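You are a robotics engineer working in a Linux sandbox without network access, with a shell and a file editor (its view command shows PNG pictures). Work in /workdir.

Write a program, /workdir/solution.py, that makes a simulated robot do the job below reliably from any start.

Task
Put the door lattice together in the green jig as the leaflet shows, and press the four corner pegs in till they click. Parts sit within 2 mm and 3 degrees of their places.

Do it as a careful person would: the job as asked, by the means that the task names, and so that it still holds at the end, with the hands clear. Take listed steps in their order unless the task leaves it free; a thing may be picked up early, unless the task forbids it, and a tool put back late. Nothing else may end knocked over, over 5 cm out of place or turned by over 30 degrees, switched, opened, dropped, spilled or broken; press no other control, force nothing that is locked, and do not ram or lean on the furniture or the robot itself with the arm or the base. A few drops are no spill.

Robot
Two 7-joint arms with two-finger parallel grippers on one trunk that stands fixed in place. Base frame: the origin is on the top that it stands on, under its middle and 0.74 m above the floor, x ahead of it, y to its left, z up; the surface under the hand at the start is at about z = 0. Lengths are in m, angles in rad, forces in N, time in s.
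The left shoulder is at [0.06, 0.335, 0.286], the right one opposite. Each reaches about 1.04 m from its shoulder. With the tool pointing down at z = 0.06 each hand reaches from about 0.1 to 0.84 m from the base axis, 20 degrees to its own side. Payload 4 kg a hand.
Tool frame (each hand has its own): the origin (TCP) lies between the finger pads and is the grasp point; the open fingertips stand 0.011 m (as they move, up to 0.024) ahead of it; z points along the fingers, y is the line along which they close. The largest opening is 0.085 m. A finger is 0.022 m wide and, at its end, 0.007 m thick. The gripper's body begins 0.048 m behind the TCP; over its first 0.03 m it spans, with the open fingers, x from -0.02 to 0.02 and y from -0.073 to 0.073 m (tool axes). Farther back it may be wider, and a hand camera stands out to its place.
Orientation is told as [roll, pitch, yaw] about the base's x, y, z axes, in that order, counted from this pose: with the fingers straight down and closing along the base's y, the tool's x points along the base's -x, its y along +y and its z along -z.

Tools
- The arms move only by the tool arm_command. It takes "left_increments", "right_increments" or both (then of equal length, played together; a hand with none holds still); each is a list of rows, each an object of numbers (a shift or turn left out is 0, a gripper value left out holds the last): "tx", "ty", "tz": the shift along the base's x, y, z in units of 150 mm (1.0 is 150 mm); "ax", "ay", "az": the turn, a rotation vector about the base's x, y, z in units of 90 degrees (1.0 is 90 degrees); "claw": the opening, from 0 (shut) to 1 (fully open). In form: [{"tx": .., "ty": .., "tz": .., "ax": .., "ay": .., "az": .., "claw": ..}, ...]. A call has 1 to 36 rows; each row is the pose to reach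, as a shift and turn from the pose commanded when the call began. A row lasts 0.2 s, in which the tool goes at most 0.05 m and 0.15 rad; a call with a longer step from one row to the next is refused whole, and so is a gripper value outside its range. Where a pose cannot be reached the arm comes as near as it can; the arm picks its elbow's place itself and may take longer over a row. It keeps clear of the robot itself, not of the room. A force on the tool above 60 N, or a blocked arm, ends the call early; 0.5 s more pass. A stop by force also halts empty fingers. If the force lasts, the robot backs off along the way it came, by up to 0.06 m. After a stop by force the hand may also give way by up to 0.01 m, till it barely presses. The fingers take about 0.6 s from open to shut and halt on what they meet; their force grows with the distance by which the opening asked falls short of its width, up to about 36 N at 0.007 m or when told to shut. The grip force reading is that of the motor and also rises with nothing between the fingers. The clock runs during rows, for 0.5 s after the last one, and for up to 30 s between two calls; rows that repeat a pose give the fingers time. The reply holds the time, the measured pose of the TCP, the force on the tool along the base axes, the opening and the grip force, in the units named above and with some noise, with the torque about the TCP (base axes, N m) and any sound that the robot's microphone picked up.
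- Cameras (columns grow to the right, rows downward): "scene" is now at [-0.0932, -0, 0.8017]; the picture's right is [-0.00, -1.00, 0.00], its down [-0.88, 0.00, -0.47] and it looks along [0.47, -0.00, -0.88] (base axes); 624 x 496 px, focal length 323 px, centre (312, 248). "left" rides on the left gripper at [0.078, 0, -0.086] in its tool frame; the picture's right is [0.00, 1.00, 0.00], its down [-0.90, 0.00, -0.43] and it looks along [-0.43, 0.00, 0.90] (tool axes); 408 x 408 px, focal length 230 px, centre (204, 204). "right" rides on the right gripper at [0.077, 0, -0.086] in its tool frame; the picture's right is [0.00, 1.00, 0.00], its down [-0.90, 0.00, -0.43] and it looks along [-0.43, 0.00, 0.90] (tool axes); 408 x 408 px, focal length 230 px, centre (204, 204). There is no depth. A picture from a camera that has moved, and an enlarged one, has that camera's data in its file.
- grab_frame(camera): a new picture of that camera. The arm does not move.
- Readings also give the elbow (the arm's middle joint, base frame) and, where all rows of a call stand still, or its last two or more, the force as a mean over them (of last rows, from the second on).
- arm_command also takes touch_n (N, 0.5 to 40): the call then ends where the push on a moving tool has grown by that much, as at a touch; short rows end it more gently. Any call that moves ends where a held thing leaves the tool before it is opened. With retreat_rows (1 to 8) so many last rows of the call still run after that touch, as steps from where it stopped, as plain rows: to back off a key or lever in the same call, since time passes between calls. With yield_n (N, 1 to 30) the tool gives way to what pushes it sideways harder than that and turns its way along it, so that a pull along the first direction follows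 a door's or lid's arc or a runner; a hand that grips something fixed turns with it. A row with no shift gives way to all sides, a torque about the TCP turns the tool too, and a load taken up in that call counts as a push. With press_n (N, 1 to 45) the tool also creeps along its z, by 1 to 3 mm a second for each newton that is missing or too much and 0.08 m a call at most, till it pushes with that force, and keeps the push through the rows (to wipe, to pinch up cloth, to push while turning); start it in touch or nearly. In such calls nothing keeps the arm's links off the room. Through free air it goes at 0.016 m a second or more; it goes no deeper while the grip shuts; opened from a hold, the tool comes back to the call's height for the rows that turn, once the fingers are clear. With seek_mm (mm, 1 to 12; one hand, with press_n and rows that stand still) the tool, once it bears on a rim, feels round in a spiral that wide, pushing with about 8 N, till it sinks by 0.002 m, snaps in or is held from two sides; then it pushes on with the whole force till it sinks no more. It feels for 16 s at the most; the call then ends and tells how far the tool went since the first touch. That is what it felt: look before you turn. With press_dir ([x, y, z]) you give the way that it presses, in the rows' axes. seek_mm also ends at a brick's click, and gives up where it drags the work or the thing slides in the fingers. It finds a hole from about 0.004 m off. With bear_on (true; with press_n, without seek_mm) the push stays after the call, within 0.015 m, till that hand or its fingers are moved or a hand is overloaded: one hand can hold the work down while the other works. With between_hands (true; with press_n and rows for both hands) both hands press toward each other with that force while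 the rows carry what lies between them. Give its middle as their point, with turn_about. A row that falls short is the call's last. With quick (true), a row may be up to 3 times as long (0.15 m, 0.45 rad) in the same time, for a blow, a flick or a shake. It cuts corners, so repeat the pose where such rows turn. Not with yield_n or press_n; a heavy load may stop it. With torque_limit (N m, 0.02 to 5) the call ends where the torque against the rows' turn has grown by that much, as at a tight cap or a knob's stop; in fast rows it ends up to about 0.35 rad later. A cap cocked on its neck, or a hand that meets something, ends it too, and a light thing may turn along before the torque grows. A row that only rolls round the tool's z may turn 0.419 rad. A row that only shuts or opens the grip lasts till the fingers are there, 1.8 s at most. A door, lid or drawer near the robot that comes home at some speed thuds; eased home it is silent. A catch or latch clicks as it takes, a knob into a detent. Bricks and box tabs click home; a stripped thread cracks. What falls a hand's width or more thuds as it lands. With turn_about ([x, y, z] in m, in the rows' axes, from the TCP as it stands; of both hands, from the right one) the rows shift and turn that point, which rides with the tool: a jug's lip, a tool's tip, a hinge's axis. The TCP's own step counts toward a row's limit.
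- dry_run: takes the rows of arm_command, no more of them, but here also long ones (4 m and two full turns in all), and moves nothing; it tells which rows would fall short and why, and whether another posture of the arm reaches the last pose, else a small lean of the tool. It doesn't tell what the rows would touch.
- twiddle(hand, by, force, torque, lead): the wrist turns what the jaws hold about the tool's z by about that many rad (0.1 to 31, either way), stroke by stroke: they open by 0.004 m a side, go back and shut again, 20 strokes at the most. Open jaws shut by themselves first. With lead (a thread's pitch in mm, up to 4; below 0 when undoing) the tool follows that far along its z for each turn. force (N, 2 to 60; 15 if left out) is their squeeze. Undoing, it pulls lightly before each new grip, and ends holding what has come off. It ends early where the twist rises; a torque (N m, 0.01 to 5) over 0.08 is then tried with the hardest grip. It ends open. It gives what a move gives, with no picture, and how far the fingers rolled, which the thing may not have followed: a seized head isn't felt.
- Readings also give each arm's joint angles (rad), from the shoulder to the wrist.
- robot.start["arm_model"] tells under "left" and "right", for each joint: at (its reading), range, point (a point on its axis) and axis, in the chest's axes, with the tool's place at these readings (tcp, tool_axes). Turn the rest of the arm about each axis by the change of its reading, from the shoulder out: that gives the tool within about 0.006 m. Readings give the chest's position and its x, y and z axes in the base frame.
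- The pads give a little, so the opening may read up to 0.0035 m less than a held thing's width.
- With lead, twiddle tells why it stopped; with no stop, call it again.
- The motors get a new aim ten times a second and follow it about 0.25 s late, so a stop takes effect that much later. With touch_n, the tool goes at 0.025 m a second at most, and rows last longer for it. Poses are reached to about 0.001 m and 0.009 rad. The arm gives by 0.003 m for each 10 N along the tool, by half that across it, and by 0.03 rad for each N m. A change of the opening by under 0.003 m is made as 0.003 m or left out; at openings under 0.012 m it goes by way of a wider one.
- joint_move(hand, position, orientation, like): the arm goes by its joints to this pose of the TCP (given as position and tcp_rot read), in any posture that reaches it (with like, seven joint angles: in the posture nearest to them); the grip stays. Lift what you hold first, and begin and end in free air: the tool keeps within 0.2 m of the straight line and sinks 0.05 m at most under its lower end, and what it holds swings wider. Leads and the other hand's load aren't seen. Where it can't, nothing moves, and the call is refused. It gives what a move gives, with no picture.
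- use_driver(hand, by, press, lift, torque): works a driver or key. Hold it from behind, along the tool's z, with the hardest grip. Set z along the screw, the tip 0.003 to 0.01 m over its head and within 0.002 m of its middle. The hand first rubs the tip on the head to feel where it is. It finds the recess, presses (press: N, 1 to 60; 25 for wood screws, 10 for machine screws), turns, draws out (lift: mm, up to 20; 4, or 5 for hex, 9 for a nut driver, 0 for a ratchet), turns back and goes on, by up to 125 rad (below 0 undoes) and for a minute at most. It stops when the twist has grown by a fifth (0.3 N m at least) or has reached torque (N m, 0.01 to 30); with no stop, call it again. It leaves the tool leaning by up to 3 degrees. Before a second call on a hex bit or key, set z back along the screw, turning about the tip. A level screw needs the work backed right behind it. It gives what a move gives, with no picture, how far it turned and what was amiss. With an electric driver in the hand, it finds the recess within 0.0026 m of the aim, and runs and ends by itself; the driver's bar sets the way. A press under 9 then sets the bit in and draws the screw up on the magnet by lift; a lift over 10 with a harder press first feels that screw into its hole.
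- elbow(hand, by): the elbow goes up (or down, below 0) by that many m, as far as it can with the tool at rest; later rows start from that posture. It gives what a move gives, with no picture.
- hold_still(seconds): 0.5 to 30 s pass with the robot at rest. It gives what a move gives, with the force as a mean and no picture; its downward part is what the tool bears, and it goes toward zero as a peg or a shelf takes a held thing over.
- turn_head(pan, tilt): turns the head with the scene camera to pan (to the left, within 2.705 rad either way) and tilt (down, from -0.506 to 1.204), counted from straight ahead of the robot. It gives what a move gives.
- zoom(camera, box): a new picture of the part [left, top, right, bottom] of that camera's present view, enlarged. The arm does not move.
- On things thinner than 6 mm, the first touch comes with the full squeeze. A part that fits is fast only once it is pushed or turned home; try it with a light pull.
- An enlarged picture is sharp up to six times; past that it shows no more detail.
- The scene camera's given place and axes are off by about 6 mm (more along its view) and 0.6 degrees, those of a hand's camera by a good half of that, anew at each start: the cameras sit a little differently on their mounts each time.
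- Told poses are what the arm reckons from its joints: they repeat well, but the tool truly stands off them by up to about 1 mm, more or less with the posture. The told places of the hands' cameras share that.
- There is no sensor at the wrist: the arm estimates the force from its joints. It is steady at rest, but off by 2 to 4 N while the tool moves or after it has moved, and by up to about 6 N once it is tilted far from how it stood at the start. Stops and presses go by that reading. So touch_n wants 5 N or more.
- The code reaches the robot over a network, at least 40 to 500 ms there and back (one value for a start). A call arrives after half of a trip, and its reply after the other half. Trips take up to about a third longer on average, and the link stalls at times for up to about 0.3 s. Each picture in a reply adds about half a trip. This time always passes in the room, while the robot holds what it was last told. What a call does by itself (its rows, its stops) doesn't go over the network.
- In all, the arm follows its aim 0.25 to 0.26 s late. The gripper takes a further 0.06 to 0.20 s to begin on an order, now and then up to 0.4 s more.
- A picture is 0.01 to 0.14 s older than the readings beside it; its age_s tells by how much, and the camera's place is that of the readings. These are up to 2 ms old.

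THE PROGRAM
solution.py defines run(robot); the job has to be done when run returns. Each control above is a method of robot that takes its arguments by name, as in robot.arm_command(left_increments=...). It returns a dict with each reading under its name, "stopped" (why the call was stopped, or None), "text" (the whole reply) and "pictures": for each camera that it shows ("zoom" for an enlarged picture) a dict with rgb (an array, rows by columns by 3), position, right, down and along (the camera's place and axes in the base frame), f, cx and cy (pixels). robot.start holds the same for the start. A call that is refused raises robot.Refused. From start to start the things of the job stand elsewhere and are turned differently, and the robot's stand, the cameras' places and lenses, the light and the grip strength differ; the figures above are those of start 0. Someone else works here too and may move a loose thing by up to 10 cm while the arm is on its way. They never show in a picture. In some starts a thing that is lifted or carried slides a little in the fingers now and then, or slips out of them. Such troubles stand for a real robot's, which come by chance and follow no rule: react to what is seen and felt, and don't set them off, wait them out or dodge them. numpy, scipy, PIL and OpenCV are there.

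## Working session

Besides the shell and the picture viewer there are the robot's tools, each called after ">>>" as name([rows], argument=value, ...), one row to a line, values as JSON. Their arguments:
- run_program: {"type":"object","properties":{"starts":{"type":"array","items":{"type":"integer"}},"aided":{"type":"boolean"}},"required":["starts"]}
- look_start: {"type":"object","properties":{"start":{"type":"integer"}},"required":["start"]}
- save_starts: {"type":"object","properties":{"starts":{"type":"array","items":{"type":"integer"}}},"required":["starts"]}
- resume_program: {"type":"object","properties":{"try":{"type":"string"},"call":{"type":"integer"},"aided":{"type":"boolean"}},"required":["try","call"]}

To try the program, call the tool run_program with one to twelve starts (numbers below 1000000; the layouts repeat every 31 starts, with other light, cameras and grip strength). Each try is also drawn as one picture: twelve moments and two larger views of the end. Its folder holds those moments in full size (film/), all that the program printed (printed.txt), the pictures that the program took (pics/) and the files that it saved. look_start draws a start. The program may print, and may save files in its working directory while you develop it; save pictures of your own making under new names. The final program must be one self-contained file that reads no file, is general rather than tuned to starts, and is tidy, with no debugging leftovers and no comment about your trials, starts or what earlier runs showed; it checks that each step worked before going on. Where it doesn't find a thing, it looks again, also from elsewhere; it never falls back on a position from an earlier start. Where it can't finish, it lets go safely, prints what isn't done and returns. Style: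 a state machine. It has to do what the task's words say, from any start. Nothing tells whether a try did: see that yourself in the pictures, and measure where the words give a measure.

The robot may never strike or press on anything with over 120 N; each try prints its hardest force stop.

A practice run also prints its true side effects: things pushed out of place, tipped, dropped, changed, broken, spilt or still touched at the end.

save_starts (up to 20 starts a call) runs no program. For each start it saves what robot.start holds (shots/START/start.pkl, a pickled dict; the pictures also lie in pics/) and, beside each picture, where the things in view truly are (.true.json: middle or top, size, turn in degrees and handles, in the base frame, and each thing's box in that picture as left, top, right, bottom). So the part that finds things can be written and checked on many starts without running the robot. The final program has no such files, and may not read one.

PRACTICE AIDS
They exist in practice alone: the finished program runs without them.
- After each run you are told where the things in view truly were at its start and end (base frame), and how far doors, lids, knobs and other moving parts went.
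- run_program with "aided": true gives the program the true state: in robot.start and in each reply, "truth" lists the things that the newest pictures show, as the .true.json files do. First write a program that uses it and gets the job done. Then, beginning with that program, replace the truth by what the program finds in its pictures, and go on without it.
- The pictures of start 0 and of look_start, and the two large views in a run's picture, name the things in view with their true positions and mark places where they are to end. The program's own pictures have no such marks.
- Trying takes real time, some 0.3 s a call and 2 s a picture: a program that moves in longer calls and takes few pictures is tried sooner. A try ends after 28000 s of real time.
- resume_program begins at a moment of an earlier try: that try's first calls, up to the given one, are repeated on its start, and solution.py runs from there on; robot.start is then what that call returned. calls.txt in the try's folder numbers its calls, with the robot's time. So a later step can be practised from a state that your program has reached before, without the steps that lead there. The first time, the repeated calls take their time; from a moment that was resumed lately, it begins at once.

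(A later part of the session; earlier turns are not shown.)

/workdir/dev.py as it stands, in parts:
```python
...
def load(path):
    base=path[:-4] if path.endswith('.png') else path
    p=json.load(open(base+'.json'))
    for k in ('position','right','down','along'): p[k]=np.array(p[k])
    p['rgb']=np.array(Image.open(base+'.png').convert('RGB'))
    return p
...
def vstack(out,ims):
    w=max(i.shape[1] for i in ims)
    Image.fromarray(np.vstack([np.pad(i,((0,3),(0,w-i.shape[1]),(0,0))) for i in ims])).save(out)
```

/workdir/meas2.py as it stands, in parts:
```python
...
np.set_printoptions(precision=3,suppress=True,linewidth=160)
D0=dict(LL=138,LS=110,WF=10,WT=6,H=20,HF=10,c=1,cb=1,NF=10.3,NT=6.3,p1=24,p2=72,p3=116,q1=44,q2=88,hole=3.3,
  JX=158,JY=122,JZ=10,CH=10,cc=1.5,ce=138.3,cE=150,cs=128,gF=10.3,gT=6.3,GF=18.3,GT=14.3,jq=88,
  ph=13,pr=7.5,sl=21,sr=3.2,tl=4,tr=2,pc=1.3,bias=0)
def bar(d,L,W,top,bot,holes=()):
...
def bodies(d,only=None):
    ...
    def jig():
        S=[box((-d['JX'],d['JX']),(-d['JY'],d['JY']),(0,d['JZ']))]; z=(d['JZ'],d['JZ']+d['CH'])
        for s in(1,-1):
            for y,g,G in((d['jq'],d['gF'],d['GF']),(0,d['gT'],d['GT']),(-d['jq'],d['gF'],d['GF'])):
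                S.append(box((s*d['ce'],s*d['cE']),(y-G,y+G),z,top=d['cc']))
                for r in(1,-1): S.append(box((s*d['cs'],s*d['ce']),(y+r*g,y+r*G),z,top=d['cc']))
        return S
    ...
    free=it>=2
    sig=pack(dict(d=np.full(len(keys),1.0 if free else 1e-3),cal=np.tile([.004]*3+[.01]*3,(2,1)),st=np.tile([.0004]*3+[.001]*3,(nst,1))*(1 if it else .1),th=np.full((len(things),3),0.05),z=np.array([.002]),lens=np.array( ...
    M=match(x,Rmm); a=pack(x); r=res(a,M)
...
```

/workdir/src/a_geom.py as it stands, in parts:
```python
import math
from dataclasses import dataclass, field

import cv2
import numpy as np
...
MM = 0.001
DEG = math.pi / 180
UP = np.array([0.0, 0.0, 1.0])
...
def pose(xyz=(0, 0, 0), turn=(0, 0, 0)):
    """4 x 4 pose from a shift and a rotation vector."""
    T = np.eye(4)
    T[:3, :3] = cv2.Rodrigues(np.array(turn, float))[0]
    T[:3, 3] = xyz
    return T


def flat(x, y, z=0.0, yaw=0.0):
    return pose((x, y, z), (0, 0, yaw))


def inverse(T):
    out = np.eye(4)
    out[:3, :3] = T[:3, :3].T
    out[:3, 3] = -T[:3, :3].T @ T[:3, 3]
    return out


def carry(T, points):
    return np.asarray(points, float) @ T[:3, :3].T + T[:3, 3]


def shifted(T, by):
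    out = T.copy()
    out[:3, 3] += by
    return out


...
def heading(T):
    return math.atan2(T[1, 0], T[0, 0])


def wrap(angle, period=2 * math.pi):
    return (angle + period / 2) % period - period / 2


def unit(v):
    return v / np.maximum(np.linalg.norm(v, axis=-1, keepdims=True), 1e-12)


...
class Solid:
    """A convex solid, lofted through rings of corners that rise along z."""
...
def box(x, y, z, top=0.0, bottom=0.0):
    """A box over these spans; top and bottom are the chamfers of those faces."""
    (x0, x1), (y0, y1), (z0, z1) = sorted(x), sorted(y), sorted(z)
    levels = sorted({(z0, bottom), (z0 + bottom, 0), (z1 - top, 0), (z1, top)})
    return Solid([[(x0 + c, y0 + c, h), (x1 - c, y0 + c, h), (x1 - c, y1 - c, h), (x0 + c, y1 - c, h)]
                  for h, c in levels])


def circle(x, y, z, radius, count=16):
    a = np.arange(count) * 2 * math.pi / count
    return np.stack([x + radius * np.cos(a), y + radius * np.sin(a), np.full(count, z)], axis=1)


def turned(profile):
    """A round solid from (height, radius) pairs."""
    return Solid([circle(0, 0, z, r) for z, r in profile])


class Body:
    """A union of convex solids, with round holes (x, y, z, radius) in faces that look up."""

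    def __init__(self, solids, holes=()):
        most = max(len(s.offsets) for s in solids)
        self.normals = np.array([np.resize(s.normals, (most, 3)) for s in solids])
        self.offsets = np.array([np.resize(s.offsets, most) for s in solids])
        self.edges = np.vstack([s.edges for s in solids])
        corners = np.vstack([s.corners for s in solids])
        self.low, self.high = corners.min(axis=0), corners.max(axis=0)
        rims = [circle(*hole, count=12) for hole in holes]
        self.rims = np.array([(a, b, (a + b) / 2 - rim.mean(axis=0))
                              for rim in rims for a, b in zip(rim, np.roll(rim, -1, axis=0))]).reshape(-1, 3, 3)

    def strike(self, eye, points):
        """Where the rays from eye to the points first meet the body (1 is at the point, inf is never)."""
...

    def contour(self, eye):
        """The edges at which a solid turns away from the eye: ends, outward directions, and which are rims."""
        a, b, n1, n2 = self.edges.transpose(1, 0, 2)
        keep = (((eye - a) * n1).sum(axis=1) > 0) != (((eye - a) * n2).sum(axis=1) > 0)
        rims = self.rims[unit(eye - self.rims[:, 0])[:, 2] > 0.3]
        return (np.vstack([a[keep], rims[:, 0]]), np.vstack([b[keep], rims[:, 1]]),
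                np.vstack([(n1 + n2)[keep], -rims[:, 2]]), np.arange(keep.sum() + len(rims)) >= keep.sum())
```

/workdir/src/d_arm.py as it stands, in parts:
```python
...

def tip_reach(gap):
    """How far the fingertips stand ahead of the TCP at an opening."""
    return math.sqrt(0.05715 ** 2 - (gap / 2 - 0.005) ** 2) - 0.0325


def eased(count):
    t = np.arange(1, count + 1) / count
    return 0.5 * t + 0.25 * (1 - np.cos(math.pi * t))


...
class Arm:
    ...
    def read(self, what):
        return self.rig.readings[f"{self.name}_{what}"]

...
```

```bash
cd /workdir && python3 - <<'EOF'
from dev import *
import glob
ims=[]
for cam,sel in (('scene',slice(4,10)),('left',slice(14,19)),('right',slice(23,28))):
  row=[]
  for s in (1,3,4,5,7,8):
    F=sorted(glob.glob(f'runs/007_start{s}/pics/*.png'))[sel]; C=[];Ls=[]
    for f in F:
        p=load(f); H,W=p['rgb'].shape[:2]; u,v=np.meshgrid(np.arange(W)+.5,np.arange(H)+.5)
        d=p['along']+p['right']*((u-p['cx'])/p['f'])[...,None]+p['down']*((v-p['cy'])/p['f'])[...,None]
        X=p['position']+d*((0-p['position'][2])/d[...,2])[...,None]
        m=(X[...,0]>0.24)&(X[...,0]<0.55)&(abs(X[...,1])<0.6)
        if cam!='scene' and p['f']<240: m&=v<230
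        l=np.log(cv2.GaussianBlur(p['rgb'].astype(np.float32),(0,0),1)+4)[m]
        C.append(np.stack([l[:,0]-l[:,1],(l[:,0]+l[:,1])/2-l[:,2],l.mean(1)],1))
    meds=[np.median(c,0).round(2) for c in C]
    C=np.vstack(C); md=np.median(C,0); print(cam,s,md.round(3),[float(m[2].round(2)) for m in meds]); C-=md
    h=np.histogram2d(-C[:,1],C[:,0],bins=(240,300),range=((-0.7,0.5),(-0.6,0.9)))[0]
    im=cv2.applyColorMap((np.log1p(h)/np.log1p(h.max())*255).astype(np.uint8),cv2.COLORMAP_TURBO)[...,::-1].copy()
    for k in range(0,300,20): im[::4,k]=255
    for k in range(0,240,20): im[k,::4]=255
    row.append(im)
  ims.append(np.hstack(row))
Image.fromarray(np.vstack(ims)).save('pics/a.png')
EOF
```

```text
scene 1 [0.107 0.202 4.162] [4.179999828338623, 4.139999866485596, 4.21999979019165, 4.28000020980835, 4.139999866485596, 4.199999809265137]
scene 3 [0.049 0.194 4.216] [4.210000038146973, 4.179999828338623, 4.340000152587891, 4.28000020980835, 4.190000057220459, 4.329999923706055]
scene 4 [0.112 0.291 4.258] [4.190000057220459, 4.25, 4.369999885559082, 4.269999980926514, 4.239999771118164, 4.360000133514404]
scene 5 [0.071 0.175 4.216] [4.119999885559082, 4.190000057220459, 4.329999923706055, 4.21999979019165, 4.199999809265137, 4.309999942779541]
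scene 7 [0.096 0.227 4.507] [4.510000228881836, 4.489999771118164, 4.630000114440918, 4.5, 4.46999979019165, 4.619999885559082]
scene 8 [0.026 0.178 4.316] [4.309999942779541, 4.289999961853027, 4.429999828338623, 4.380000114440918, 4.300000190734863, 4.409999847412109]
left 1 [0.087 0.171 4.363] [4.440000057220459, 4.269999980926514, 4.360000133514404, 4.489999771118164, 4.289999961853027]
left 3 [0.093 0.233 4.28 ] [4.369999885559082, 4.329999923706055, 4.289999961853027, 4.300000190734863, 4.199999809265137]
left 4 [0.089 0.248 4.297] [4.320000171661377, 4.210000038146973, 4.380000114440918, 4.289999961853027, 4.289999961853027]
left 5 [0.042 0.14  4.153] [4.199999809265137, 4.03000020980835, 4.190000057220459, 4.269999980926514, 4.110000133514404]
left 7 [0.084 0.212 4.499] [4.53000020980835, 4.420000076293945, 4.480000019073486, 4.53000020980835, 4.5]
left 8 [0.069 0.202 4.377] [4.46999979019165, 4.340000152587891, 4.369999885559082, 4.519999980926514, 4.300000190734863]
right 1 [0.096 0.194 4.324] [4.329999923706055, 4.289999961853027, 4.329999923706055, 4.320000171661377, 4.329999923706055]
right 3 [0.045 0.164 4.36 ] [4.5, 4.389999866485596, 4.300000190734863, 4.329999923706055, 4.389999866485596]
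right 4 [0.067 0.243 4.254] [4.28000020980835, 4.320000171661377, 4.300000190734863, 4.170000076293945, 4.329999923706055]
right 5 [0.075 0.187 4.272] [4.239999771118164, 4.349999904632568, 4.320000171661377, 4.21999979019165, 4.309999942779541]
right 7 [0.087 0.234 4.448] [4.46999979019165, 4.539999961853027, 4.53000020980835, 4.300000190734863, 4.480000019073486]
right 8 [0.005 0.144 4.341] [4.349999904632568, 4.409999847412109, 4.340000152587891, 4.230000019073486, 4.429999828338623]
```

View /workdir/pics/a.png

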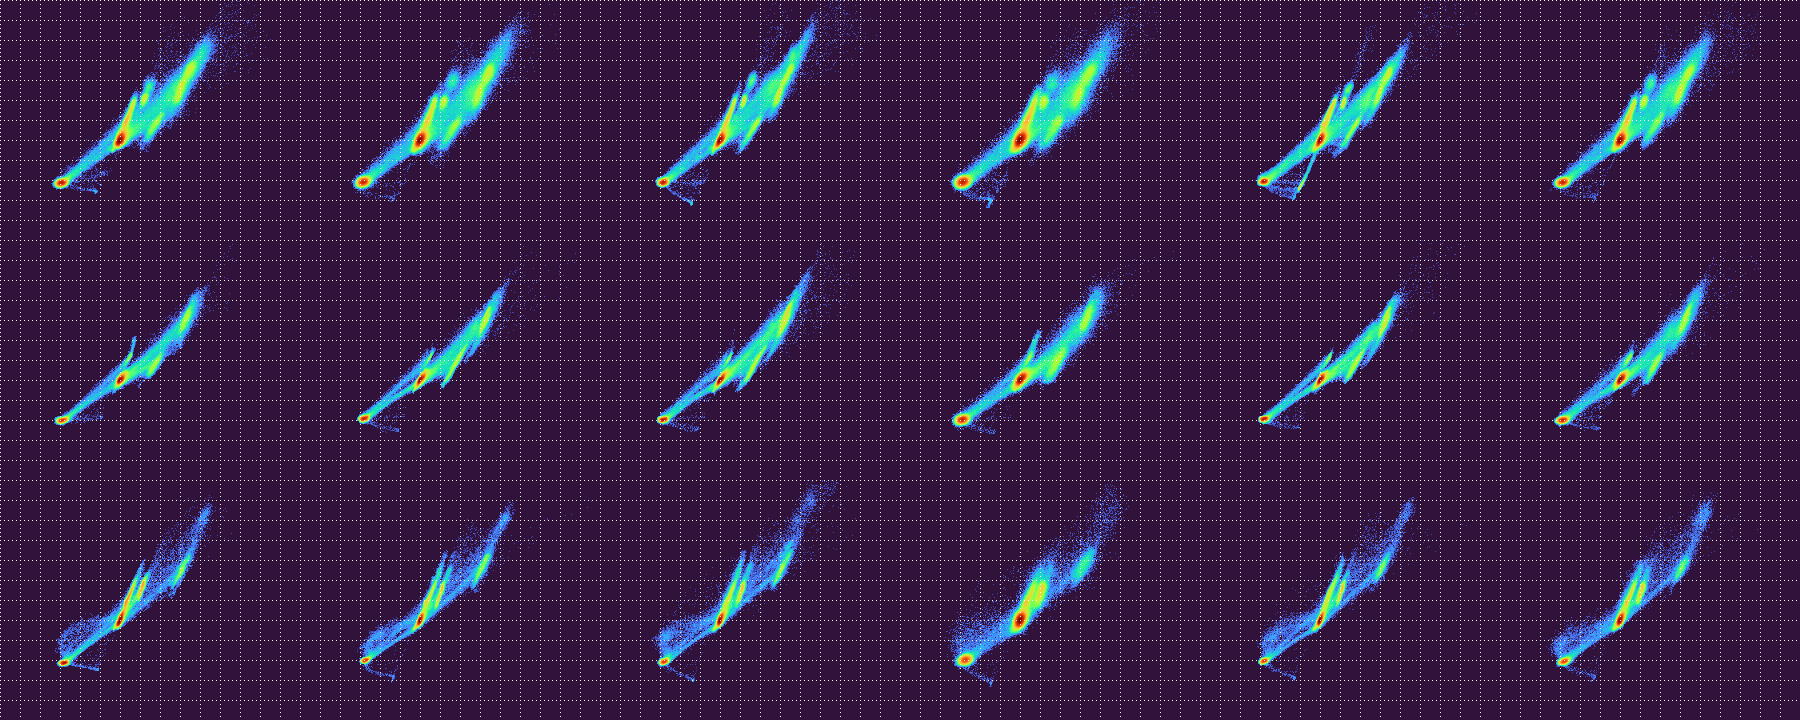

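```bash
cd /workdir && python3 - <<'EOF'
s=open('meas2.py').read()
s=s.replace("ph=13,pr=7.5,sl=21,sr=3.2,tl=4,tr=2,pc=1.3,","jc=1.0,cc2=2.0,")
s=s.replace("LL=138","LL=140").replace("H=20,HF=10","H=18,HF=9").replace("p3=116","p3=118").replace("JZ=10,CH=10,cc=1.5,ce=138.3,cE=150,cs=128","JZ=12,CH=8,cc=2,ce=140.3,cE=152,cs=130.3")
s=s.replace("(0,d['JZ']))]","(0,d['JZ']),top=abs(d['jc']))]").replace("(y+r*g,y+r*G),z,top=d['cc'])","(y+r*g,y+r*G),z,top=d['cc2'])")
s=s.replace("z=np.array([.002])","z=np.array([.0003])").replace("(1 if it>3 else 1e-3)","1e-3")
open('meas2.py','w').write(s)
EOF
python3 meas2.py | tail -16
```

```text
6 11351 0.23117325877671818 0.23077376234868283
7 11298 0.22901919517560188 0.2288460247980276
8 11297 0.22795761327421676 0.22746278865528397
LL=139.86(0.12) LS=109.96(0.10) WF=9.87(0.02) WT=5.85(0.02) H=18.02(0.19) HF=8.83(0.18) c=1.02(0.13) cb=0.76(0.19) NF=10.36(0.04) NT=6.37(0.02) p1=23.95(0.04) p2=71.93(0.08) p3=117.83(0.10) q1=43.98(0.06) q2=87.97(0.11) hole=3.33(0.05) JX=157.96(0.09) JY=121.80(0.11) JZ=11.90(0.20) CH=8.06(0.54) cc=2.33(0.54) ce=140.67(0.09) cE=152.13(0.09) cs=130.74(0.08) gF=10.41(0.03) gT=6.43(0.03) GF=18.36(0.02) GT=14.38(0.02) jq=88.01(0.07) jc=0.53(0.10) cc2=2.27(0.54) bias=-0.03(0.02)
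cal [[ 0.48   4.7    3.92   4.672  0.734 -2.841]
 [ 1.817 -1.904  0.851  1.234 -3.434 -2.936]] [[0.147 0.204 0.297 0.481 0.474 0.568]
 [0.207 0.233 0.305 0.586 0.629 0.617]] z [-0.001] lens [-0. -0.] [0. 0.]
[[ 0.351  0.05   1.573]
 [ 0.4    0.288 -0.083]
 [ 0.194  0.235 -0.036]
 [ 0.293  0.355 -0.111]
 [ 0.339  0.411 -0.   ]
 [ 0.308 -0.143 -0.067]
 [ 0.343 -0.218  0.004]
 [ 0.371 -0.393 -0.024]]
st rms [0.157 0.597 0.143 0.611 0.284 0.219]
```

```bash
cd /workdir && python3 - <<'EOF'
s=open('src/a_geom.py').read()
i=s.index("    def contour(self, eye):")
s=s[:i]+'''    def contour(self, eye):
        """The edges at which a solid turns away from the eye: ends, outward directions, and which are rims."""
        a, b, n1, n2 = self.edges.transpose(1, 0, 2)
        keep = (((eye - a) * n1).sum(axis=1) > 0) != (((eye - a) * n2).sum(axis=1) > 0)
        rims = self.rims[unit(eye - self.rims[:, 0])[:, 2] > 0.5]
        return (np.vstack([a[keep], rims[:, 0]]), np.vstack([b[keep], rims[:, 1]]),
                np.vstack([(n1 + n2)[keep], -rims[:, 2]]), np.arange(keep.sum() + len(rims)) >= keep.sum())
'''
s=s.replace('''    """A box over these spans; top and bottom are the chamfers of those faces."""
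    (x0, x1), (y0, y1), (z0, z1) = sorted(x), sorted(y), sorted(z)
''','''    """A box over these spans; top and bottom are the chamfers of those faces."""
    (x0, x1), (y0, y1), (z0, z1) = sorted(x), sorted(y), sorted(z)
''')
s=s.replace('''    def __init__(self, solids, holes=()):
''','''    def __init__(self, solids, holes=(), colour=None, scale=MM):
        self.colour = colour
''').replace("np.resize(s.offsets, most) for s in solids])","np.resize(s.offsets, most) for s in solids]) * scale").replace(
"""        self.edges = np.vstack([s.edges for s in solids])
        corners = np.vstack([s.corners for s in solids])
        self.low, self.high = corners.min(axis=0), corners.max(axis=0)
        rims = [circle(*hole, count=12) for hole in holes]""",
"""        self.edges = np.vstack([s.edges for s in solids]) * np.array([scale, scale, 1, 1])[:, None]
        self.corners = np.vstack([s.corners for s in solids]) * scale
        self.low, self.high = self.corners.min(axis=0), self.corners.max(axis=0)
        rims = [circle(*hole, count=12) * scale for hole in holes]""").replace(
'''"""A union of convex solids, with round holes (x, y, z, radius) in faces that look up."""''',
'''"""A union of convex solids given in mm, with round holes (x, y, z, radius) in faces that look up."""''')
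s=s.replace("colour=None, scale=MM)","colour=None)").replace("* scale","* MM").replace("[scale, scale, 1, 1]","[MM, MM, 1, 1]")
s=s.replace("from dataclasses import dataclass, field\n","from dataclasses import dataclass, field\nfrom functools import cached_property, lru_cache\n")
open('src/a_geom.py','w').write(s)
EOF
cat > src/b_shapes.py <<'EOF'


# ---------------------------------------------------------------- the things of the job

WIDE, THIN, HEIGHT = 19.8, 11.8, 18.0
PLATE_TOP = 12.0
WIDE_NOTCH, THIN_NOTCH = 20.7, 12.7
PEG_RADIUS, PEG_HEAD, PEG_SHAFT = 7.0, 11.0, 16.0


def notched_bar(length, width, above, below, holes, colour):
    """A bar along x about its middle; above and below list its half-lap notches as (place, width)."""
    solids = []
    for notches, z, chamfer in ((above, (0, HEIGHT / 2), dict(top=1)), (below, (-HEIGHT / 2, 0), dict(bottom=1))):
        ends = [-length / 2, *(at + side * size / 2 for at, size in sorted(notches) for side in (-1, 1)), length / 2]
        solids += [box(x, (-width / 2, width / 2), z, **chamfer) for x in zip(ends[::2], ends[1::2])]
    return Body(solids, holes, colour)


def cradles():
    solids, z = [], (PLATE_TOP, PLATE_TOP + 8)
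    for end in (-1, 1):
        for y, half in ((-88, 10.4), (0, 6.4), (88, 10.4)):
            solids.append(box((end * 140.6, end * 152.3), (y - half - 8, y + half + 8), z, top=2.2))
            solids += [box((end * 130.6, end * 140.6), (y + s * half, y + s * (half + 8)), z, top=2.2) for s in (-1, 1)]
    return Body(solids, colour="pale")


LONG_NOTCHES = [(s * x, size) for s in (-1, 1) for x, size in ((24, THIN_NOTCH), (72, THIN_NOTCH), (118, WIDE_NOTCH))]
SHORT_ABOVE = [(-44, THIN_NOTCH), (44, THIN_NOTCH)]
SHORT_BELOW = [(-88, WIDE_NOTCH), (0, THIN_NOTCH), (88, WIDE_NOTCH)]

# A peg's origin is under its head, and its z runs from the tip to the head.
SHAPES = {
    "rail": notched_bar(280, WIDE, LONG_NOTCHES, [], [(x, 0, 0, 3.3) for x in (-118, 118)], "red"),
    "dark": notched_bar(280, THIN, LONG_NOTCHES, [], [], "dark"),
    "stile": notched_bar(220, WIDE, SHORT_ABOVE, SHORT_BELOW, [(x, 0, HEIGHT / 2, 3.3) for x in (-88, 88)], "red"),
    "pale": notched_bar(220, THIN, SHORT_ABOVE, SHORT_BELOW, [], "pale"),
    "peg": Body([turned([(0, 7.1), (PEG_HEAD - 1.5, 7.1), (PEG_HEAD, 5.6)]),
                 turned([(-PEG_SHAFT, 1.7), (3 - PEG_SHAFT, 3.05), (0, 3.05)])], colour="pale"),
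    "block": Body([box((-76, 76), (-22, 22), (-11, 11))], [(x, 0, 11, 3.8) for x in (-57, -19, 19, 57)], "brown"),
    "plate": Body([box((-158, 158), (-122, 122), (0, PLATE_TOP), top=0.6)], colour="green"),
    "cradles": cradles(),
    "leaflet": Body([Solid([[(x + lean, y, z) for x, y in ((-4, -215), (200 - lean, -215), (200 - lean, 215), (-4, 215))]
                            for z, lean in ((0, 0), (255, 165))])]),
    "post": Body([turned([(0, 50), (330, 50)])]),
    "trunk": Body([box((-60, 65), (-45, 45), (0, 800))]),
}
BARS = ("rail", "dark", "stile", "pale")


@dataclass(eq=False)
class Thing:
    """Something with a shape and a pose."""
    kind: str
    pose: np.ndarray
    quality: float = 1.0

    @property
    def body(self):
        return SHAPES[self.kind]

    @property
    def middle(self):
        return self.pose[:3, 3]


def lattice_places():
    """The leaflet's steps: each part's kind and pose in the jig, whose x runs along the rails."""
    level = (PLATE_TOP + HEIGHT / 2) * MM

    def along(y, roll=0.0):
        return pose((0, y * MM, level), (roll, 0, 0))

    def across(x):
        return flat(x * MM, 0, level, math.pi / 2)

    return [[Thing("rail", along(y)) for y in (-88, 88)],
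            [Thing("dark", along(0))],
            [Thing("stile", across(x)) for x in (118, -118)],
            [Thing("pale", across(x)) for x in (72, 24, -24, -72)],
            [Thing("dark", along(y, math.pi)) for y in (-44, 44)],
            [Thing("peg", flat(x * MM, y * MM, (PLATE_TOP + HEIGHT) * MM)) for x in (118, -118) for y in (-88, 88)]]


def tip_reach(gap):
    """How far the fingertips stand ahead of the TCP at an opening."""
    return math.sqrt(0.05715 ** 2 - (gap / 2 - 0.005) ** 2) - 0.0325


def gripper_boxes(gap):
    """Spans in mm, in the tool frame, that enclose the fingers, their links and the palm."""
    half, tip = gap / 2 / MM, tip_reach(gap) / MM
    spans = [((-22, 22), (-45, 45), (-80, -48)), ((-38, 38), (-45, 45), (-150, -80))]
    for s in (-1, 1):
        spans += [((-11, 11), (s * half, s * (half + 7.5)), (tip - 38, tip)),
                  ((-8, 8), (s * half, s * (half + 13)), (tip - 38, tip - 11)),
                  ((-15, 15), (s * half, s * (half + 28)), (tip - 50, tip - 30)),
                  ((-20, 20), (s * max(half - 20, 0), s * max(half + 31, 62)), (-80, tip - 48))]
    return spans


@lru_cache(maxsize=None)
def gripper_body(gap_mm):
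    """The gripper as it hides things from its camera, with a margin."""
    return Body([box(*[(min(span) - 1.5, max(span) + 1.5) for span in spans]) for spans in gripper_boxes(gap_mm * MM)])


@lru_cache(maxsize=None)
def gripper_points(gap_mm):
    """Points on the gripper, its camera and the wrist, closest together at the fingertips."""
    points = []
    for spans in gripper_boxes(gap_mm * MM) + [((55, 100), (-48, 48), (-115, -70)), ((-48, 48), (-48, 48), (-350, -150))]:
        step = 4 if max(spans[2]) > -10 else 20
        axes = [np.linspace(*span, int(abs(span[1] - span[0]) / step) + 2) for span in spans]
        grid = np.stack(np.meshgrid(*axes, indexing="ij"), axis=-1)
        outer = np.ones(grid.shape[:3], bool)
        outer[1:-1, 1:-1, 1:-1] = False
        points.append(grid[outer])
    return np.vstack(points) * MM
EOF
cat > src/c_vision.py <<'EOF'


# ---------------------------------------------------------------- pictures

def ramp(value, zero, one):
    return np.clip((value - zero) / (one - zero), 0, 1)


def tones(rgb, table_colour):
    """Redness, yellowness and brightness of colours, as logarithms counted from the table's colour."""
    r, g, b = np.moveaxis(np.log(np.maximum(rgb, 0) + 4) - np.log(table_colour + 4), -1, 0)
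    yellow = (r + g) / 2 - b
    return r - g - 0.38 * yellow, yellow, (r + g + b) / 3


def likeness(colour, red, yellow):
    """From 0 to 1: how well a hue suits a material."""
    if colour == "green":
        return ramp(red, -0.07, -0.14)
    if colour == "pale":
        return ramp(yellow, 0.02, 0.08) * ramp(red, 0.09, 0.04) * ramp(red, -0.12, -0.06)
    if colour == "brown":
        return ramp(yellow, 0.06, 0.14) * ramp(red, 0.13, 0.09)
    return ramp(red, 0.05, 0.11) * ramp(yellow, -0.17, -0.1)


@dataclass
class Camera:
    """What has been learnt about one camera."""
    correction: np.ndarray = field(default_factory=lambda: np.eye(4))
    table_colour: np.ndarray = field(default_factory=lambda: np.array([80.0, 74.0, 62.0]))


class View:
    """One picture. blockers are the robot's own (body, pose) pairs that may hide things in it."""

    def __init__(self, picture, camera, blockers=()):
        self.camera, self.blockers = camera, list(blockers)
        self.f, self.centre = picture["f"], np.array([picture["cx"], picture["cy"]])
        self.rgb = cv2.GaussianBlur(picture["rgb"].astype(np.float32), (0, 0), 0.7)
        self.size = np.array(self.rgb.shape[1::-1])
        self.told = pose(picture["position"])
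        u, _, v = np.linalg.svd(np.stack([picture["right"], picture["down"], picture["along"]], axis=1))
        self.told[:3, :3] = u @ v

    @property
    def eye(self):
        return self.told @ self.camera.correction

    def pixels(self, in_camera):
        return self.centre + self.f * in_camera[..., :2] / np.maximum(in_camera[..., 2:], 1e-3)

    def project(self, points):
        return self.pixels(carry(inverse(self.eye), points))

    def shows(self, uv, margin=3):
        return ((uv > margin) & (uv < self.size - margin)).all(axis=-1)

    def on_level(self, uv, z):
        """Where the rays through these pixels meet a height."""
        eye = self.eye
        rays = np.concatenate([(uv - self.centre) / self.f, np.ones_like(uv[..., :1])], axis=-1) @ eye[:3, :3].T
        return eye[:3, 3] + rays * (z - eye[2, 3]) / np.minimum(rays[..., 2:], -1e-3)

    def sample(self, image, uv):
        uv = (uv - 0.5).astype(np.float32)
        return cv2.remap(image, uv[..., 0], uv[..., 1], cv2.INTER_LINEAR, borderMode=cv2.BORDER_REPLICATE)

    def hidden(self, points, things=()):
        """Which points lie behind the robot or behind one of the things."""
        out, eye = np.zeros(len(points), bool), self.eye[:3, 3]
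        limit = 1 - 1.5 * MM / np.linalg.norm(points - eye, axis=1)
        for body, at in self.blockers + [(thing.body, thing.pose) for thing in things]:
            into = inverse(at)
            out |= body.strike(carry(into, eye), carry(into, points)) < limit
        return out

    def grid(self, step):
        return np.stack(np.meshgrid(*(np.arange(step / 2, n, step) for n in self.size)), axis=-1)

    @cached_property
    def tones(self):
        """Redness, yellowness, and brightness against the table round about."""
        red, yellow, light = tones(cv2.GaussianBlur(self.rgb, (0, 0), 0.8), self.camera.table_colour)
        table = ((np.abs(red) < 0.04) & (np.abs(yellow) < 0.05)).astype(np.float32)
        small = tuple(int(n) for n in self.size // 8)
        weight, total = (cv2.GaussianBlur(cv2.resize(a.astype(np.float32), small, interpolation=cv2.INTER_AREA), (0, 0), 6)
                         for a in (table, table * light))
        around = cv2.resize(total / (weight + 0.01), tuple(int(n) for n in self.size))
        return np.dstack([red, yellow, light - around]).astype(np.float32)

    def evidence(self, colour):
        """A picture of how much each pixel looks like a material."""
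        red, yellow, light = np.moveaxis(self.tones, -1, 0)
        out = likeness(colour, red, yellow)
        if colour == "pale":
            out = out * ramp(yellow / 0.12 + light / 0.35, 0.6, 1.2)
        return out.astype(np.float32)


# ---------------------------------------------------------------- fitting shapes to outlines

CONTRAST = np.array([[1 / 3, 1 / 3, 1 / 3], [2, -2, 0], [1, 1, -2]], np.float32)


class Outline:
    """Points on a body's visible outline in a view, and how like its edge the picture is across each of them."""

    def __init__(self, view, body, in_camera, others, reach):
        self.view = view
        eye = inverse(in_camera)[:3, 3]
        a, b, outward, rim = body.contour(eye)
        length, distance = np.linalg.norm(b - a, axis=1), np.linalg.norm((a + b) / 2 - eye, axis=1)
        pitch = np.where(length > 0.1, 9.0, 4.0) * distance / view.f
        counts = np.minimum(np.round(length / pitch + 0.15), 80).astype(int)
        edge = np.repeat(np.arange(len(a)), counts)
        share = (np.arange(len(edge)) - np.repeat(np.cumsum(counts) - counts, counts) + 0.5) / counts[edge]
        points = a[edge] + share[:, None] * (b - a)[edge]
        normals = unit(np.cross(a - eye, b - eye))
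        normals = (normals * np.sign((normals * outward).sum(axis=1))[:, None])[edge]
        keep = view.shows(view.pixels(carry(in_camera, points)), 4)
        points, normals, rim = points[keep], normals[keep], rim[edge][keep]

        pixel = np.linalg.norm(points - eye, axis=1)[:, None] / view.f
        close, clear = body.strike(eye, points + 2e-5 * normals), body.strike(eye, points + 2 * pixel * normals)
        keep = np.where(rim, close > 0.995, np.isinf(close) & np.isinf(clear))
        keep &= ~view.hidden(carry(view.eye @ in_camera, points), others)
        self.points, self.rim = points[keep], rim[keep]
        self.uv = view.pixels(carry(in_camera, self.points))
        self.normals = unit((normals[keep] @ in_camera[:3, :3].T)[:, :2])
        self.pixel = pixel[keep, 0]
        if len(self.points):
            self.scan(body.colour, max(2.0, reach / np.median(self.pixel)))

    def scan(self, colour, reach):
        steps = int(2 * min(reach, 60))
        offsets = np.arange(-steps - 5, steps + 6) / 2
        along = self.normals[:, ::-1] * [1, -1]
        line = self.uv[:, None] + offsets[None, :, None] * self.normals[:, None]
        rgb = sum(self.view.sample(self.view.rgb, line + k * along[:, None]) for k in (-1.5, 0, 1.5)) / 3
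        slope = np.linalg.norm((rgb[:, 7:-3] - rgb[:, 3:-7]) @ CONTRAST.T, axis=2)
        red, yellow, light = tones(rgb, self.view.camera.table_colour)
        like = likeness(colour, red, yellow)
        inside, outside = like[:, :-10], like[:, 10:]
        gate = np.where(self.rim[:, None], ramp(light[:, :-10] - light[:, 10:], 0.05, 0.25), 1 - 0.7 * outside)
        self.offsets, self.slope = offsets[5:-5], slope
        self.response = inside * gate * slope / (slope + 0.12 * rgb[:, 5:-5].mean(axis=2) + 2)

    def misfit(self, in_camera):
        """How many pixels each point has moved outward, with the body at another pose."""
        return ((self.view.pixels(carry(in_camera, self.points)) - self.uv) * self.normals).sum(axis=1)

    def edges(self, expected, spread):
        """For each point the offset of the best edge near the expected offset, and its strength."""
        low, mid, high = self.slope[:, :-2], self.slope[:, 1:-1], self.slope[:, 2:]
        peaks = np.where((mid >= low) & (mid > high), self.response[:, 1:-1], 0)
        nearness = np.exp(-0.5 * ((self.offsets[1:-1] - expected[:, None]) / spread[:, None]) ** 2)
        at = np.arange(len(peaks)), (peaks * nearness).argmax(axis=1)
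        fine = 0.25 * (low[at] - high[at]) / np.minimum(low[at] - 2 * mid[at] + high[at], -1e-6)
        return self.offsets[1:-1][at[1]] + np.clip(fine, -0.5, 0.5), peaks[at]


@dataclass
class Sight:
    """A body in a view; place gives its pose in the camera's frame from the unknowns of a fit."""
    view: View
    body: Body
    place: object
    others: list = field(default_factory=list)


@dataclass
class Fit:
    """A fit's unknowns, their uncertainty, the share of outline points that lie on edges, and their number."""
    values: np.ndarray
    doubt: np.ndarray
    support: float
    count: int


def fit(sights, spread, reaches, search=None):
    """Find the unknowns (0 give or take spread) that lay the bodies' outlines on the pictures' edges.

    Each round looks as far for edges as its reach. With search, the unknowns are first tried over that range.
    """
    spread = np.array(spread, float)
    values, nudges = np.zeros(len(spread)), np.diag(spread * 0.01)
    for turn, reach in enumerate(reaches):
        outlines, slopes = [], []
        for sight in sights:
            outline = Outline(sight.view, sight.body, sight.place(values), sight.others, reach)
            if len(outline.points):
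                outlines.append(outline)
                slopes.append(np.stack([outline.misfit(sight.place(values + n)) for n in nudges], axis=1) / 0.01)
        if sum(len(o.points) for o in outlines) < 8:
            return Fit(values, spread, 0.0, 0)
        step, window = np.zeros(len(spread)), reach
        if turn == 0 and search is not None:
            step, window = best_trial(outlines, slopes, np.array(search) / spread, reach / 6), reach / 6
        found = [o.edges(J @ step, np.maximum(window / o.pixel, 1.0)) for o, J in zip(outlines, slopes)]
        offsets, strength = (np.concatenate(a) for a in zip(*found))
        J, pixel = np.vstack(slopes), np.concatenate([o.pixel for o in outlines])
        trust = ramp(strength, 0.1, 0.5)
        for scale in np.geomspace(1, 0.2, 8):
            error = J @ step - offsets
            weight = trust / (1 + (error / np.maximum(scale * window / pixel, 0.6)) ** 2) ** 2
            normal = J.T @ (J * weight[:, None]) + np.eye(len(spread))
            step = np.linalg.solve(normal, J.T @ (weight * offsets) - values / spread)
        values = values + step * spread
    on_edge = (np.abs(J @ step - offsets) < np.maximum(0.7 * MM / pixel, 1.2)) & (strength > 0.12)
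    return Fit(values, np.sqrt(np.diag(np.linalg.inv(normal))) * spread, on_edge.mean(), len(on_edge))


def best_trial(outlines, slopes, limits, blur):
    """The best of many evenly scattered values of the unknowns."""
    roots = np.sqrt([2, 3, 5, 7, 11, 13, 17, 19, 23, 29])[:len(limits)]
    trials = (2 * ((np.arange(2500)[:, None] * roots + 0.5) % 1) - 1) * limits
    score = 0
    for outline, J in zip(outlines, slopes):
        width = 2 * int(blur / np.median(outline.pixel)) + 1
        response = ndimage.gaussian_filter1d(ndimage.maximum_filter1d(outline.response, width, axis=1), width / 2, axis=1)
        response = np.pad(response, ((0, 0), (1, 1)))
        rows = np.arange(0, len(J), 1 + len(J) // 300)
        columns = np.clip(np.round(2 * (trials @ J[rows].T - outline.offsets[0])) + 1, 0, response.shape[1] - 1)
        score = score + response[rows, columns.astype(int)].mean(axis=1) * len(J)
    return trials[np.argmax(score)]


def moved(T, values):
    """A pose shifted by the first three values and turned by the last three, in the base's axes."""
    out = pose(turn=values[3:]) @ T
    out[:3, 3] = T[:3, 3] + values[:3]
    return out


def refine(thing, views, others, spread, reaches, search=None):
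    """The thing at the pose that suits the views best, and the fit; spread and search are as for moved."""
    def placer(view):
        into = inverse(view.eye)
        return lambda values: into @ moved(thing.pose, values)

    result = fit([Sight(view, thing.body, placer(view), others) for view in views], spread, reaches, search)
    return Thing(thing.kind, moved(thing.pose, result.values), result.support), result
EOF
cat > src/c_detect.py <<'EOF'


# ---------------------------------------------------------------- finding things

AREA_LOW, AREA_HIGH, CELL = np.array([-0.06, -0.70]), np.array([0.70, 0.70]), 1.5 * MM
FIXED = 1e-6


def jig_things(at):
    return [Thing("plate", at), Thing("cradles", at)]


def learn_table_colour(views):
    """Take a camera's colour balance from the commonest colour on the table."""
    colours = []
    for view in views:
        uv = view.grid(6)
        spots = view.on_level(uv, 0).reshape(-1, 3)
        keep = (spots[:, 0] > 0.1) & (spots[:, 0] < 0.55) & (np.abs(spots[:, 1]) < 0.6) & ~view.hidden(spots)
        colours.append(view.sample(cv2.blur(view.rgb, (3, 3)), uv).reshape(-1, 3)[keep])
    colours, guess = np.vstack(colours), Camera().table_colour
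    for width in (0.12, 0.08, 0.05, 0.05):
        red, yellow, _ = tones(colours, guess)
        near = (np.abs(red) < 0.7 * width) & (np.abs(yellow) < width)
        if near.sum() > 50:
            guess = np.median(colours[near], axis=0)
    views[0].camera.table_colour = guess


class Plan:
    """The table from above, put together from views: for each cell the view that sees it best."""

    def __init__(self, views, level, known):
        self.views = views
        edge = np.vstack([v.on_level(v.size * np.array([[0, 0], [0, 1], [1, 0], [1, 1.0]]), level) for v in views])
        low, high = np.maximum(edge.min(axis=0)[:2], AREA_LOW), np.minimum(edge.max(axis=0)[:2], AREA_HIGH)
        x, y = np.meshgrid(*(np.arange(a, max(b, a + 2 * CELL), CELL) for a, b in zip(low, high)), indexing="ij")
        self.low, self.points = low, np.dstack([x, y, np.full_like(x, level)])
        self.source, sharpest = np.full(x.shape, -1), np.zeros(x.shape)
        for index, view in enumerate(views):
            seen = view.shows(view.project(self.points), 1)
            coarse = self.points[::2, ::2]
            free = seen[::2, ::2].copy()
            free[free] = ~view.hidden(coarse[free], known)
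            seen &= np.repeat(np.repeat(free, 2, axis=0), 2, axis=1)[:x.shape[0], :x.shape[1]]
            sharpness = seen * view.f / np.linalg.norm(self.points - view.eye[:3, 3], axis=2) ** 2
            self.source[sharpness > sharpest] = index
            sharpest = np.maximum(sharpness, sharpest)

    def paint(self, image_of):
        out = np.zeros(self.source.shape, np.float32)
        for index, view in enumerate(self.views):
            mine = self.source == index
            out[mine] = view.sample(image_of(view), view.project(self.points))[mine]
        return out

    def votes(self, colour):
        """1 where a material is seen, -1 where another is, 0 where nothing can be seen."""
        return (2 * self.paint(lambda view: view.evidence(colour)) - 1) * (self.source >= 0)

    def read(self, image, spots):
        return ndimage.map_coordinates(image, np.moveaxis((spots[..., :2] - self.low) / CELL, -1, 0), order=1)

    def covered(self, thing, margin=2):
        """The cells in which a thing is seen."""
        out, into = np.zeros(self.source.shape, bool), inverse(thing.pose)
        near = np.linalg.norm(self.points - thing.middle, axis=2) < np.linalg.norm(thing.body.high) + 0.04
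        for index, view in enumerate(self.views):
            mine = near & (self.source == index)
            out[mine] = np.isfinite(thing.body.strike(carry(into, view.eye[:3, 3]), carry(into, self.points[mine])))
        return ndimage.binary_dilation(out, iterations=margin)

    def views_of(self, spots):
        cells = np.clip(np.round((spots[:, :2] - self.low) / CELL).astype(int), 0, np.array(self.source.shape) - 1)
        return [self.views[i] for i in np.unique(self.source[cells[:, 0], cells[:, 1]]) if i >= 0]


def blobs(mask, least_area):
    labels, count = ndimage.label(mask)
    sizes = np.bincount(labels.ravel(), minlength=count + 1)
    return [labels == k for k in np.argsort(-sizes) if k and sizes[k] * CELL ** 2 >= least_area]


def oblong(points):
    """Middle, yaw of the long side, and the two side lengths of the least rectangle round the points."""
    middle, sides, angle = cv2.minAreaRect((points[:, :2] / MM).astype(np.float32))
    return np.array(middle) * MM, angle * DEG + (math.pi / 2) * (sides[1] > sides[0]), max(sides) * MM, min(sides) * MM


def find_jig(views):
    """The jig's pose, with its x toward the robot's left, or None."""
    plan = Plan(views, PLATE_TOP * MM, [])
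    for blob in blobs(ndimage.binary_opening(plan.votes("green") > 0, iterations=3), 0.02):
        middle, yaw, length, width = oblong(plan.points[blob])
        if abs(length - 0.316) < 0.03 and abs(width - 0.244) < 0.03:
            return flat(*middle, 0, math.pi / 2 + wrap(yaw - math.pi / 2, math.pi))
    return None


def find_leaflet(views, jig):
    """The leaflet, placed by its lower edge, or None."""
    plan = Plan(views, 0.0, jig_things(jig))
    white = (plan.paint(lambda v: v.tones[..., 2]) > 0.3) & (plan.paint(lambda v: v.tones[..., 1]) < -0.03)
    for blob in blobs(ndimage.binary_closing(white, iterations=2) & (plan.points[..., 0] > jig[0, 3]), 0.008):
        columns = np.flatnonzero(blob.any(axis=0))
        front = plan.points[blob.argmax(axis=0)[columns], columns]
        inner = front[len(front) // 4:-len(front) // 4]
        slope, offset = np.polyfit(inner[:, 1], inner[:, 0], 1)
        edge = front[np.abs(front[:, 0] - slope * front[:, 1] - offset) < 0.008]
        if len(edge) and np.ptp(edge[:, 1]) > 0.3:
            y = (edge[:, 1].min() + edge[:, 1].max()) / 2
            return Thing("leaflet", flat(slope * y + offset, y, 0, -math.atan(slope)))
    return None


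def resting(kind, x, y, yaw, turn=(0, 0, 0), floor=0.0):
    """A thing that is turned like this and lies on a level floor."""
    T = flat(x, y, 0, yaw) @ pose(turn=turn)
    return Thing(kind, shifted(T, UP * (floor - carry(T, SHAPES[kind].corners)[:, 2].min())))


def settle_flat(thing, views, others, shift, turn):
    """Fit a thing that lies flat, looking as far as the given shift and turn."""
    spread = [shift, shift, FIXED, FIXED, FIXED, turn]
    return refine(thing, views, others, spread, (1.5 * shift, 2 * MM, MM), np.multiply(spread, [1, 1, 0, 0, 0, 1]))


def unexplained(candidates, views, others):
    """For each candidate, the share of the colours' variance round them that its faces do not account for."""
    left, total = np.zeros(len(candidates)), 1e-9
    for view in views:
        mask = np.zeros(view.size[::-1], np.uint8)
        for thing in candidates:
            corners = np.clip(view.project(carry(thing.pose, thing.body.corners)), -5000, 5000)
            cv2.fillConvexPoly(mask, cv2.convexHull(corners.astype(np.int32)), 1)
        rows, columns = np.nonzero(cv2.dilate(mask, np.ones((5, 5), np.uint8)))
        pick = slice(None, None, 1 + len(rows) // 6000)
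        rows, columns = rows[pick], columns[pick]
        spots = view.on_level(np.stack([columns, rows], axis=1) + 0.5, candidates[0].middle[2])
        free = ~view.hidden(spots, others)
        if free.sum() < 20:
            continue
        spots, eye = spots[free], view.eye[:3, 3]
        colours = view.tones[rows[free], columns[free]] * [3, 2, 1]
        total += colours.var(axis=0).sum() * len(colours)
        for index, thing in enumerate(candidates):
            into = inverse(thing.pose)
            hit = thing.body.strike(carry(into, eye), carry(into, spots))
            z = eye[2] + np.minimum(hit, 9) * (spots[:, 2] - eye[2])
            face = np.isfinite(hit) * (1 + (z > carry(thing.pose, thing.body.corners)[:, 2].max() - 0.8 * MM))
            left[index] += sum(colours[face == k].var(axis=0).sum() * (face == k).sum() for k in np.unique(face))
    return left / total


def best_line(points):
    """A point on the narrow strip that holds most of the points, and the strip's yaw."""
    best = (-1, None, None)
    for yaw in np.arange(0, 180, 1.5) * DEG:
        across = points[:, :2] @ [-math.sin(yaw), math.cos(yaw)]
        counts = ndimage.gaussian_filter1d(np.bincount(((across - across.min()) / MM).astype(int)).astype(float), 5,
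                                           mode="constant")
        if counts.max() > best[0]:
            best = (counts.max(), np.abs(across - across.min() - (counts.argmax() + 0.5) * MM) < 0.009, yaw)
    return points[best[1]].mean(axis=0), best[2]


def find_bars(plan, colour, others):
    """The bars of one family of colours that lie flat on the table."""
    votes, found = plan.votes(colour), []
    kinds = ["pale"] if colour == "pale" else ["rail", "stile", "dark"]
    untried = ndimage.binary_opening(ndimage.binary_closing(votes > 0, iterations=2), iterations=2)
    for _ in range(16):
        patches = blobs(untried, 600 * MM ** 2)
        if not patches:
            break
        centre, yaw = best_line(plan.points[patches[0]])
        along, across = flat(0, 0, 0, yaw)[:3, :2].T
        steps = np.arange(-0.36, 0.36, 2 * MM)
        line = centre + steps[:, None] * along
        profile = np.mean([plan.read(votes, line + k * MM * across) for k in (-3, 0, 3)], axis=0)
        guesses = []
        for kind in kinds:
            half = SHAPES[kind].high[0]
            score = np.convolve(profile, np.ones(int(half / MM)), "same") * 2 * MM - 9 * (np.abs(steps) > half)
            middle = line[int(np.median(np.flatnonzero(score > score.max() - 3 * MM)))]
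            guesses += [(score.max(), resting(kind, *middle[:2], yaw, (roll * DEG, 0, 0))) for roll in (0, 180, 90, -90)]
        top = max(score for score, _ in guesses)
        strip = patches[0] & (np.abs((plan.points - centre) @ across) < 0.012)
        views = plan.views_of(plan.points[strip])
        fits = [settle_flat(thing, views, others + found, 7 * MM, 2.5 * DEG)[0]
                for score, thing in guesses if score > max(0.05, top - 0.04)]
        fits = [thing for thing in fits if thing.quality > 0.55]
        if fits:
            marks = unexplained(fits, views, others + found) - 0.3 * np.array([thing.quality for thing in fits])
            found.append(fits[int(np.argmin(marks))])
            strip = plan.covered(found[-1])
            votes[strip] = 0
        untried &= ~strip
    return found


def find_block(plan, others):
    brown = (plan.votes("brown") > 0) & (plan.paint(lambda v: v.tones[..., 2]) < 0.2)
    for blob in blobs(ndimage.binary_opening(brown, iterations=8), 0.003):
        middle, yaw, _, _ = oblong(plan.points[blob])
        block, _ = settle_flat(resting("block", *middle, yaw), plan.views_of(plan.points[blob]), others, 0.01, 4 * DEG)
        if block.quality > 0.5:
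            return [block]
    return []


def find_pegs(plan, others, floor=0.0):
    """The pegs that lie on their sides or stand on their heads."""
    mask, found = plan.votes("pale") > 0, []
    for thing in others:
        if thing.body.colour in ("pale", "brown"):
            mask &= ~plan.covered(thing, 1)
    for blob in blobs(ndimage.binary_opening(ndimage.binary_closing(mask)), 70 * MM ** 2)[:14]:
        depth = ndimage.distance_transform_edt(blob)
        if depth.max() * CELL < 3.5 * MM or blob.sum() * CELL ** 2 > 900 * MM ** 2:
            continue
        head, views = plan.points[depth > 0.8 * depth.max()].mean(axis=0), plan.views_of(plan.points[blob])
        guesses = [resting("peg", *(head[:2] - 5 * MM * flat(0, 0, 0, yaw)[:2, 0]), yaw, (0, math.pi / 2, 0), floor)
                   for yaw in np.arange(8) * 45 * DEG] + [resting("peg", *head[:2], 0, (math.pi, 0, 0), floor)]
        fits = [settle_flat(thing, views, others + found, 4 * MM, 25 * DEG)[0] for thing in guesses]
        marks = unexplained(fits, views, others + found) - 0.5 * np.array([thing.quality for thing in fits])
        if fits[int(np.argmin(marks))].quality > 0.6:
            found.append(fits[int(np.argmin(marks))])
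    return found


def find_loose(views, known):
    """Everything loose that the views show on the table."""
    plan = Plan(views, HEIGHT / 2 * MM, known)
    found = find_block(plan, known)
    for colour in ("red", "pale"):
        found += find_bars(Plan(views, HEIGHT / 2 * MM, known + found), colour, known + found)
    return found + find_pegs(plan, known + found)


def calibrate(views, jig, others=(), hold_jig=False):
    """Correct the mounting of the views' camera from the jig. Returns the jig's pose and the fit."""
    camera = views[0].camera
    before = camera.correction
    spread = [5 * MM] * 3 + [0.01] * 3 + ([FIXED] * 4 if hold_jig else [0.02, 0.02, 0.5 * MM, 0.05])

    def jig_at(values):
        return moved(jig, [*values[6:9], 0, 0, values[9]])

    def placer(view):
        return lambda values: inverse(view.told @ before @ pose(values[:3], values[3:6])) @ jig_at(values)

    plate, posts = jig_things(jig)
    sights = [Sight(view, plate.body, placer(view), [posts, *others]) for view in views]
    sights += [Sight(view, posts.body, placer(view), list(others)) for view in views]
    result = fit(sights, spread, np.array([20, 12, 6, 3, 1.5, 1]) * MM)
    camera.correction = before @ pose(result.values[:3], result.values[3:6])
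    return jig_at(result.values), result
EOF
python3 - <<'EOF'
s=open('/workdir/src/d_arm.py').read()
i=s.index("def tip_reach"); j=s.index("def eased")
open('/workdir/src/d_arm.py','w').write("\n\n"+s[:i]+s[j:])
EOF
cat > lib.py <<'EOF'
import glob,time
for f in ('a_geom','b_shapes','c_vision','c_detect','d_arm'): exec(compile(open(f'/workdir/src/{f}.py').read(),f,'exec'))
from dev import load
from PIL import Image
np.set_printoptions(precision=2,suppress=True,linewidth=170)
MOUNT=pose((0.078,0,-0.086)); MOUNT[:3,:3]=np.array([[0,1,0],[-0.9024,0,-0.4309],[-0.4309,0,0.9024]]).T
def robot_blockers():
    return [(SHAPES['post'],flat(0.06,s*0.33)) for s in(1,-1)]+[(SHAPES['trunk'],np.eye(4))]
def mkview(f,cam,hand=False,gap=85):
    v=View(load(f),cam,robot_blockers())
    if hand: v.blockers.append((gripper_body(gap),v.told@inverse(MOUNT)))
    v.name=f; return v
COL=dict(rail=(255,0,0),stile=(255,160,0),dark=(255,0,255),pale=(0,255,255),peg=(0,255,0),block=(80,80,255))
def overlay(v,things,S=1.0,others=None):
    im=(255*np.clip(v.rgb*1.5/255,0,1)**0.85).astype(np.uint8); im=cv2.resize(im,None,fx=S,fy=S,interpolation=cv2.INTER_CUBIC)
    for t in things:
        if t.body.colour is None: continue
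        o=Outline(v,t.body,inverse(v.eye)@t.pose,[u for u in things if u is not t],MM)
        for u in o.uv: cv2.circle(im,(int((u[0]*S-.5)*16),int((u[1]*S-.5)*16)),12,COL.get(t.kind,(255,255,255)),-1,cv2.LINE_AA,4)
    return im
def tile(out,ims,cols):
    h=max(i.shape[0] for i in ims); w=max(i.shape[1] for i in ims)
    W=np.zeros((h*((len(ims)+cols-1)//cols),w*cols,3),np.uint8)
    for k,i in enumerate(ims): W[(k//cols)*h:(k//cols)*h+i.shape[0],(k%cols)*w:(k%cols)*w+i.shape[1]]=i
    Image.fromarray(W).save(out)
def desc(t):
    z=t.pose[2,2]; st='U' if z>.7 else 'D' if z<-.7 else 'S'
    return f"{t.kind}{st}({t.middle[0]*1000:.0f},{t.middle[1]*1000:.0f} q{t.quality:.2f})"
EOF
cat > t1.py <<'EOF'
from lib import *
import sys
for s in sys.argv[1:]:
    F=sorted(glob.glob(f'runs/00[78]_start{s}/pics/*.png')); t0=time.time()
    cs,cl,cr=Camera(),Camera(),Camera()
    S=[mkview(f,cs) for f in F[4:10]]; L=[mkview(f,cl,1) for f in F[10:19]]; R=[mkview(f,cr,1) for f in F[19:28]]
    for V in (S,L,R): learn_table_colour(V[:6])
    J=find_jig(S); print(s,'jig',J[:3,3]*1000,heading(J))
    if s!='6':
      for V in (L,R):
        J1,r=calibrate(V[:4],J); print('  ',J1[:3,3]*1000,'%.4f'%heading(J1),r.values[:6]*1000,r.doubt*1000,'%.2f'%r.support,r.count)
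      J=J1
    _,r=calibrate(S,J,hold_jig=True); print('   scene',r.values[:6]*1000,'%.2f'%r.support)
    lf=find_leaflet(S,J); known=jig_things(J)+[lf]; print('   leaflet',lf.middle,heading(lf.pose),'t',time.time()-t0)
    T=find_loose(S,known); print('  ',len(T),*map(desc,T),'t',time.time()-t0)
    tile(f'pics/det{s}.png',[overlay(v,T+known) for v in S[3:]+S[:3]],3)
    for v in L[4:7]+R[4:7]:
        U=find_loose([v],known); print('     hand',*[desc(u)+('%.1f'%(1000*min(np.linalg.norm(u.middle-t.middle) for t in T))) for u in U])
EOF
time python3 t1.py 1 5
```

```text
Traceback (most recent call last):
  File "/workdir/t1.py", line 8, in <module>
    J=find_jig(S); print(s,'jig',J[:3,3]*1000,heading(J))
                                 ~^^^^^^
TypeError: 'NoneType' object is not subscriptable

real	0m1.087s
user	0m0.983s
sys	0m0.221s
```

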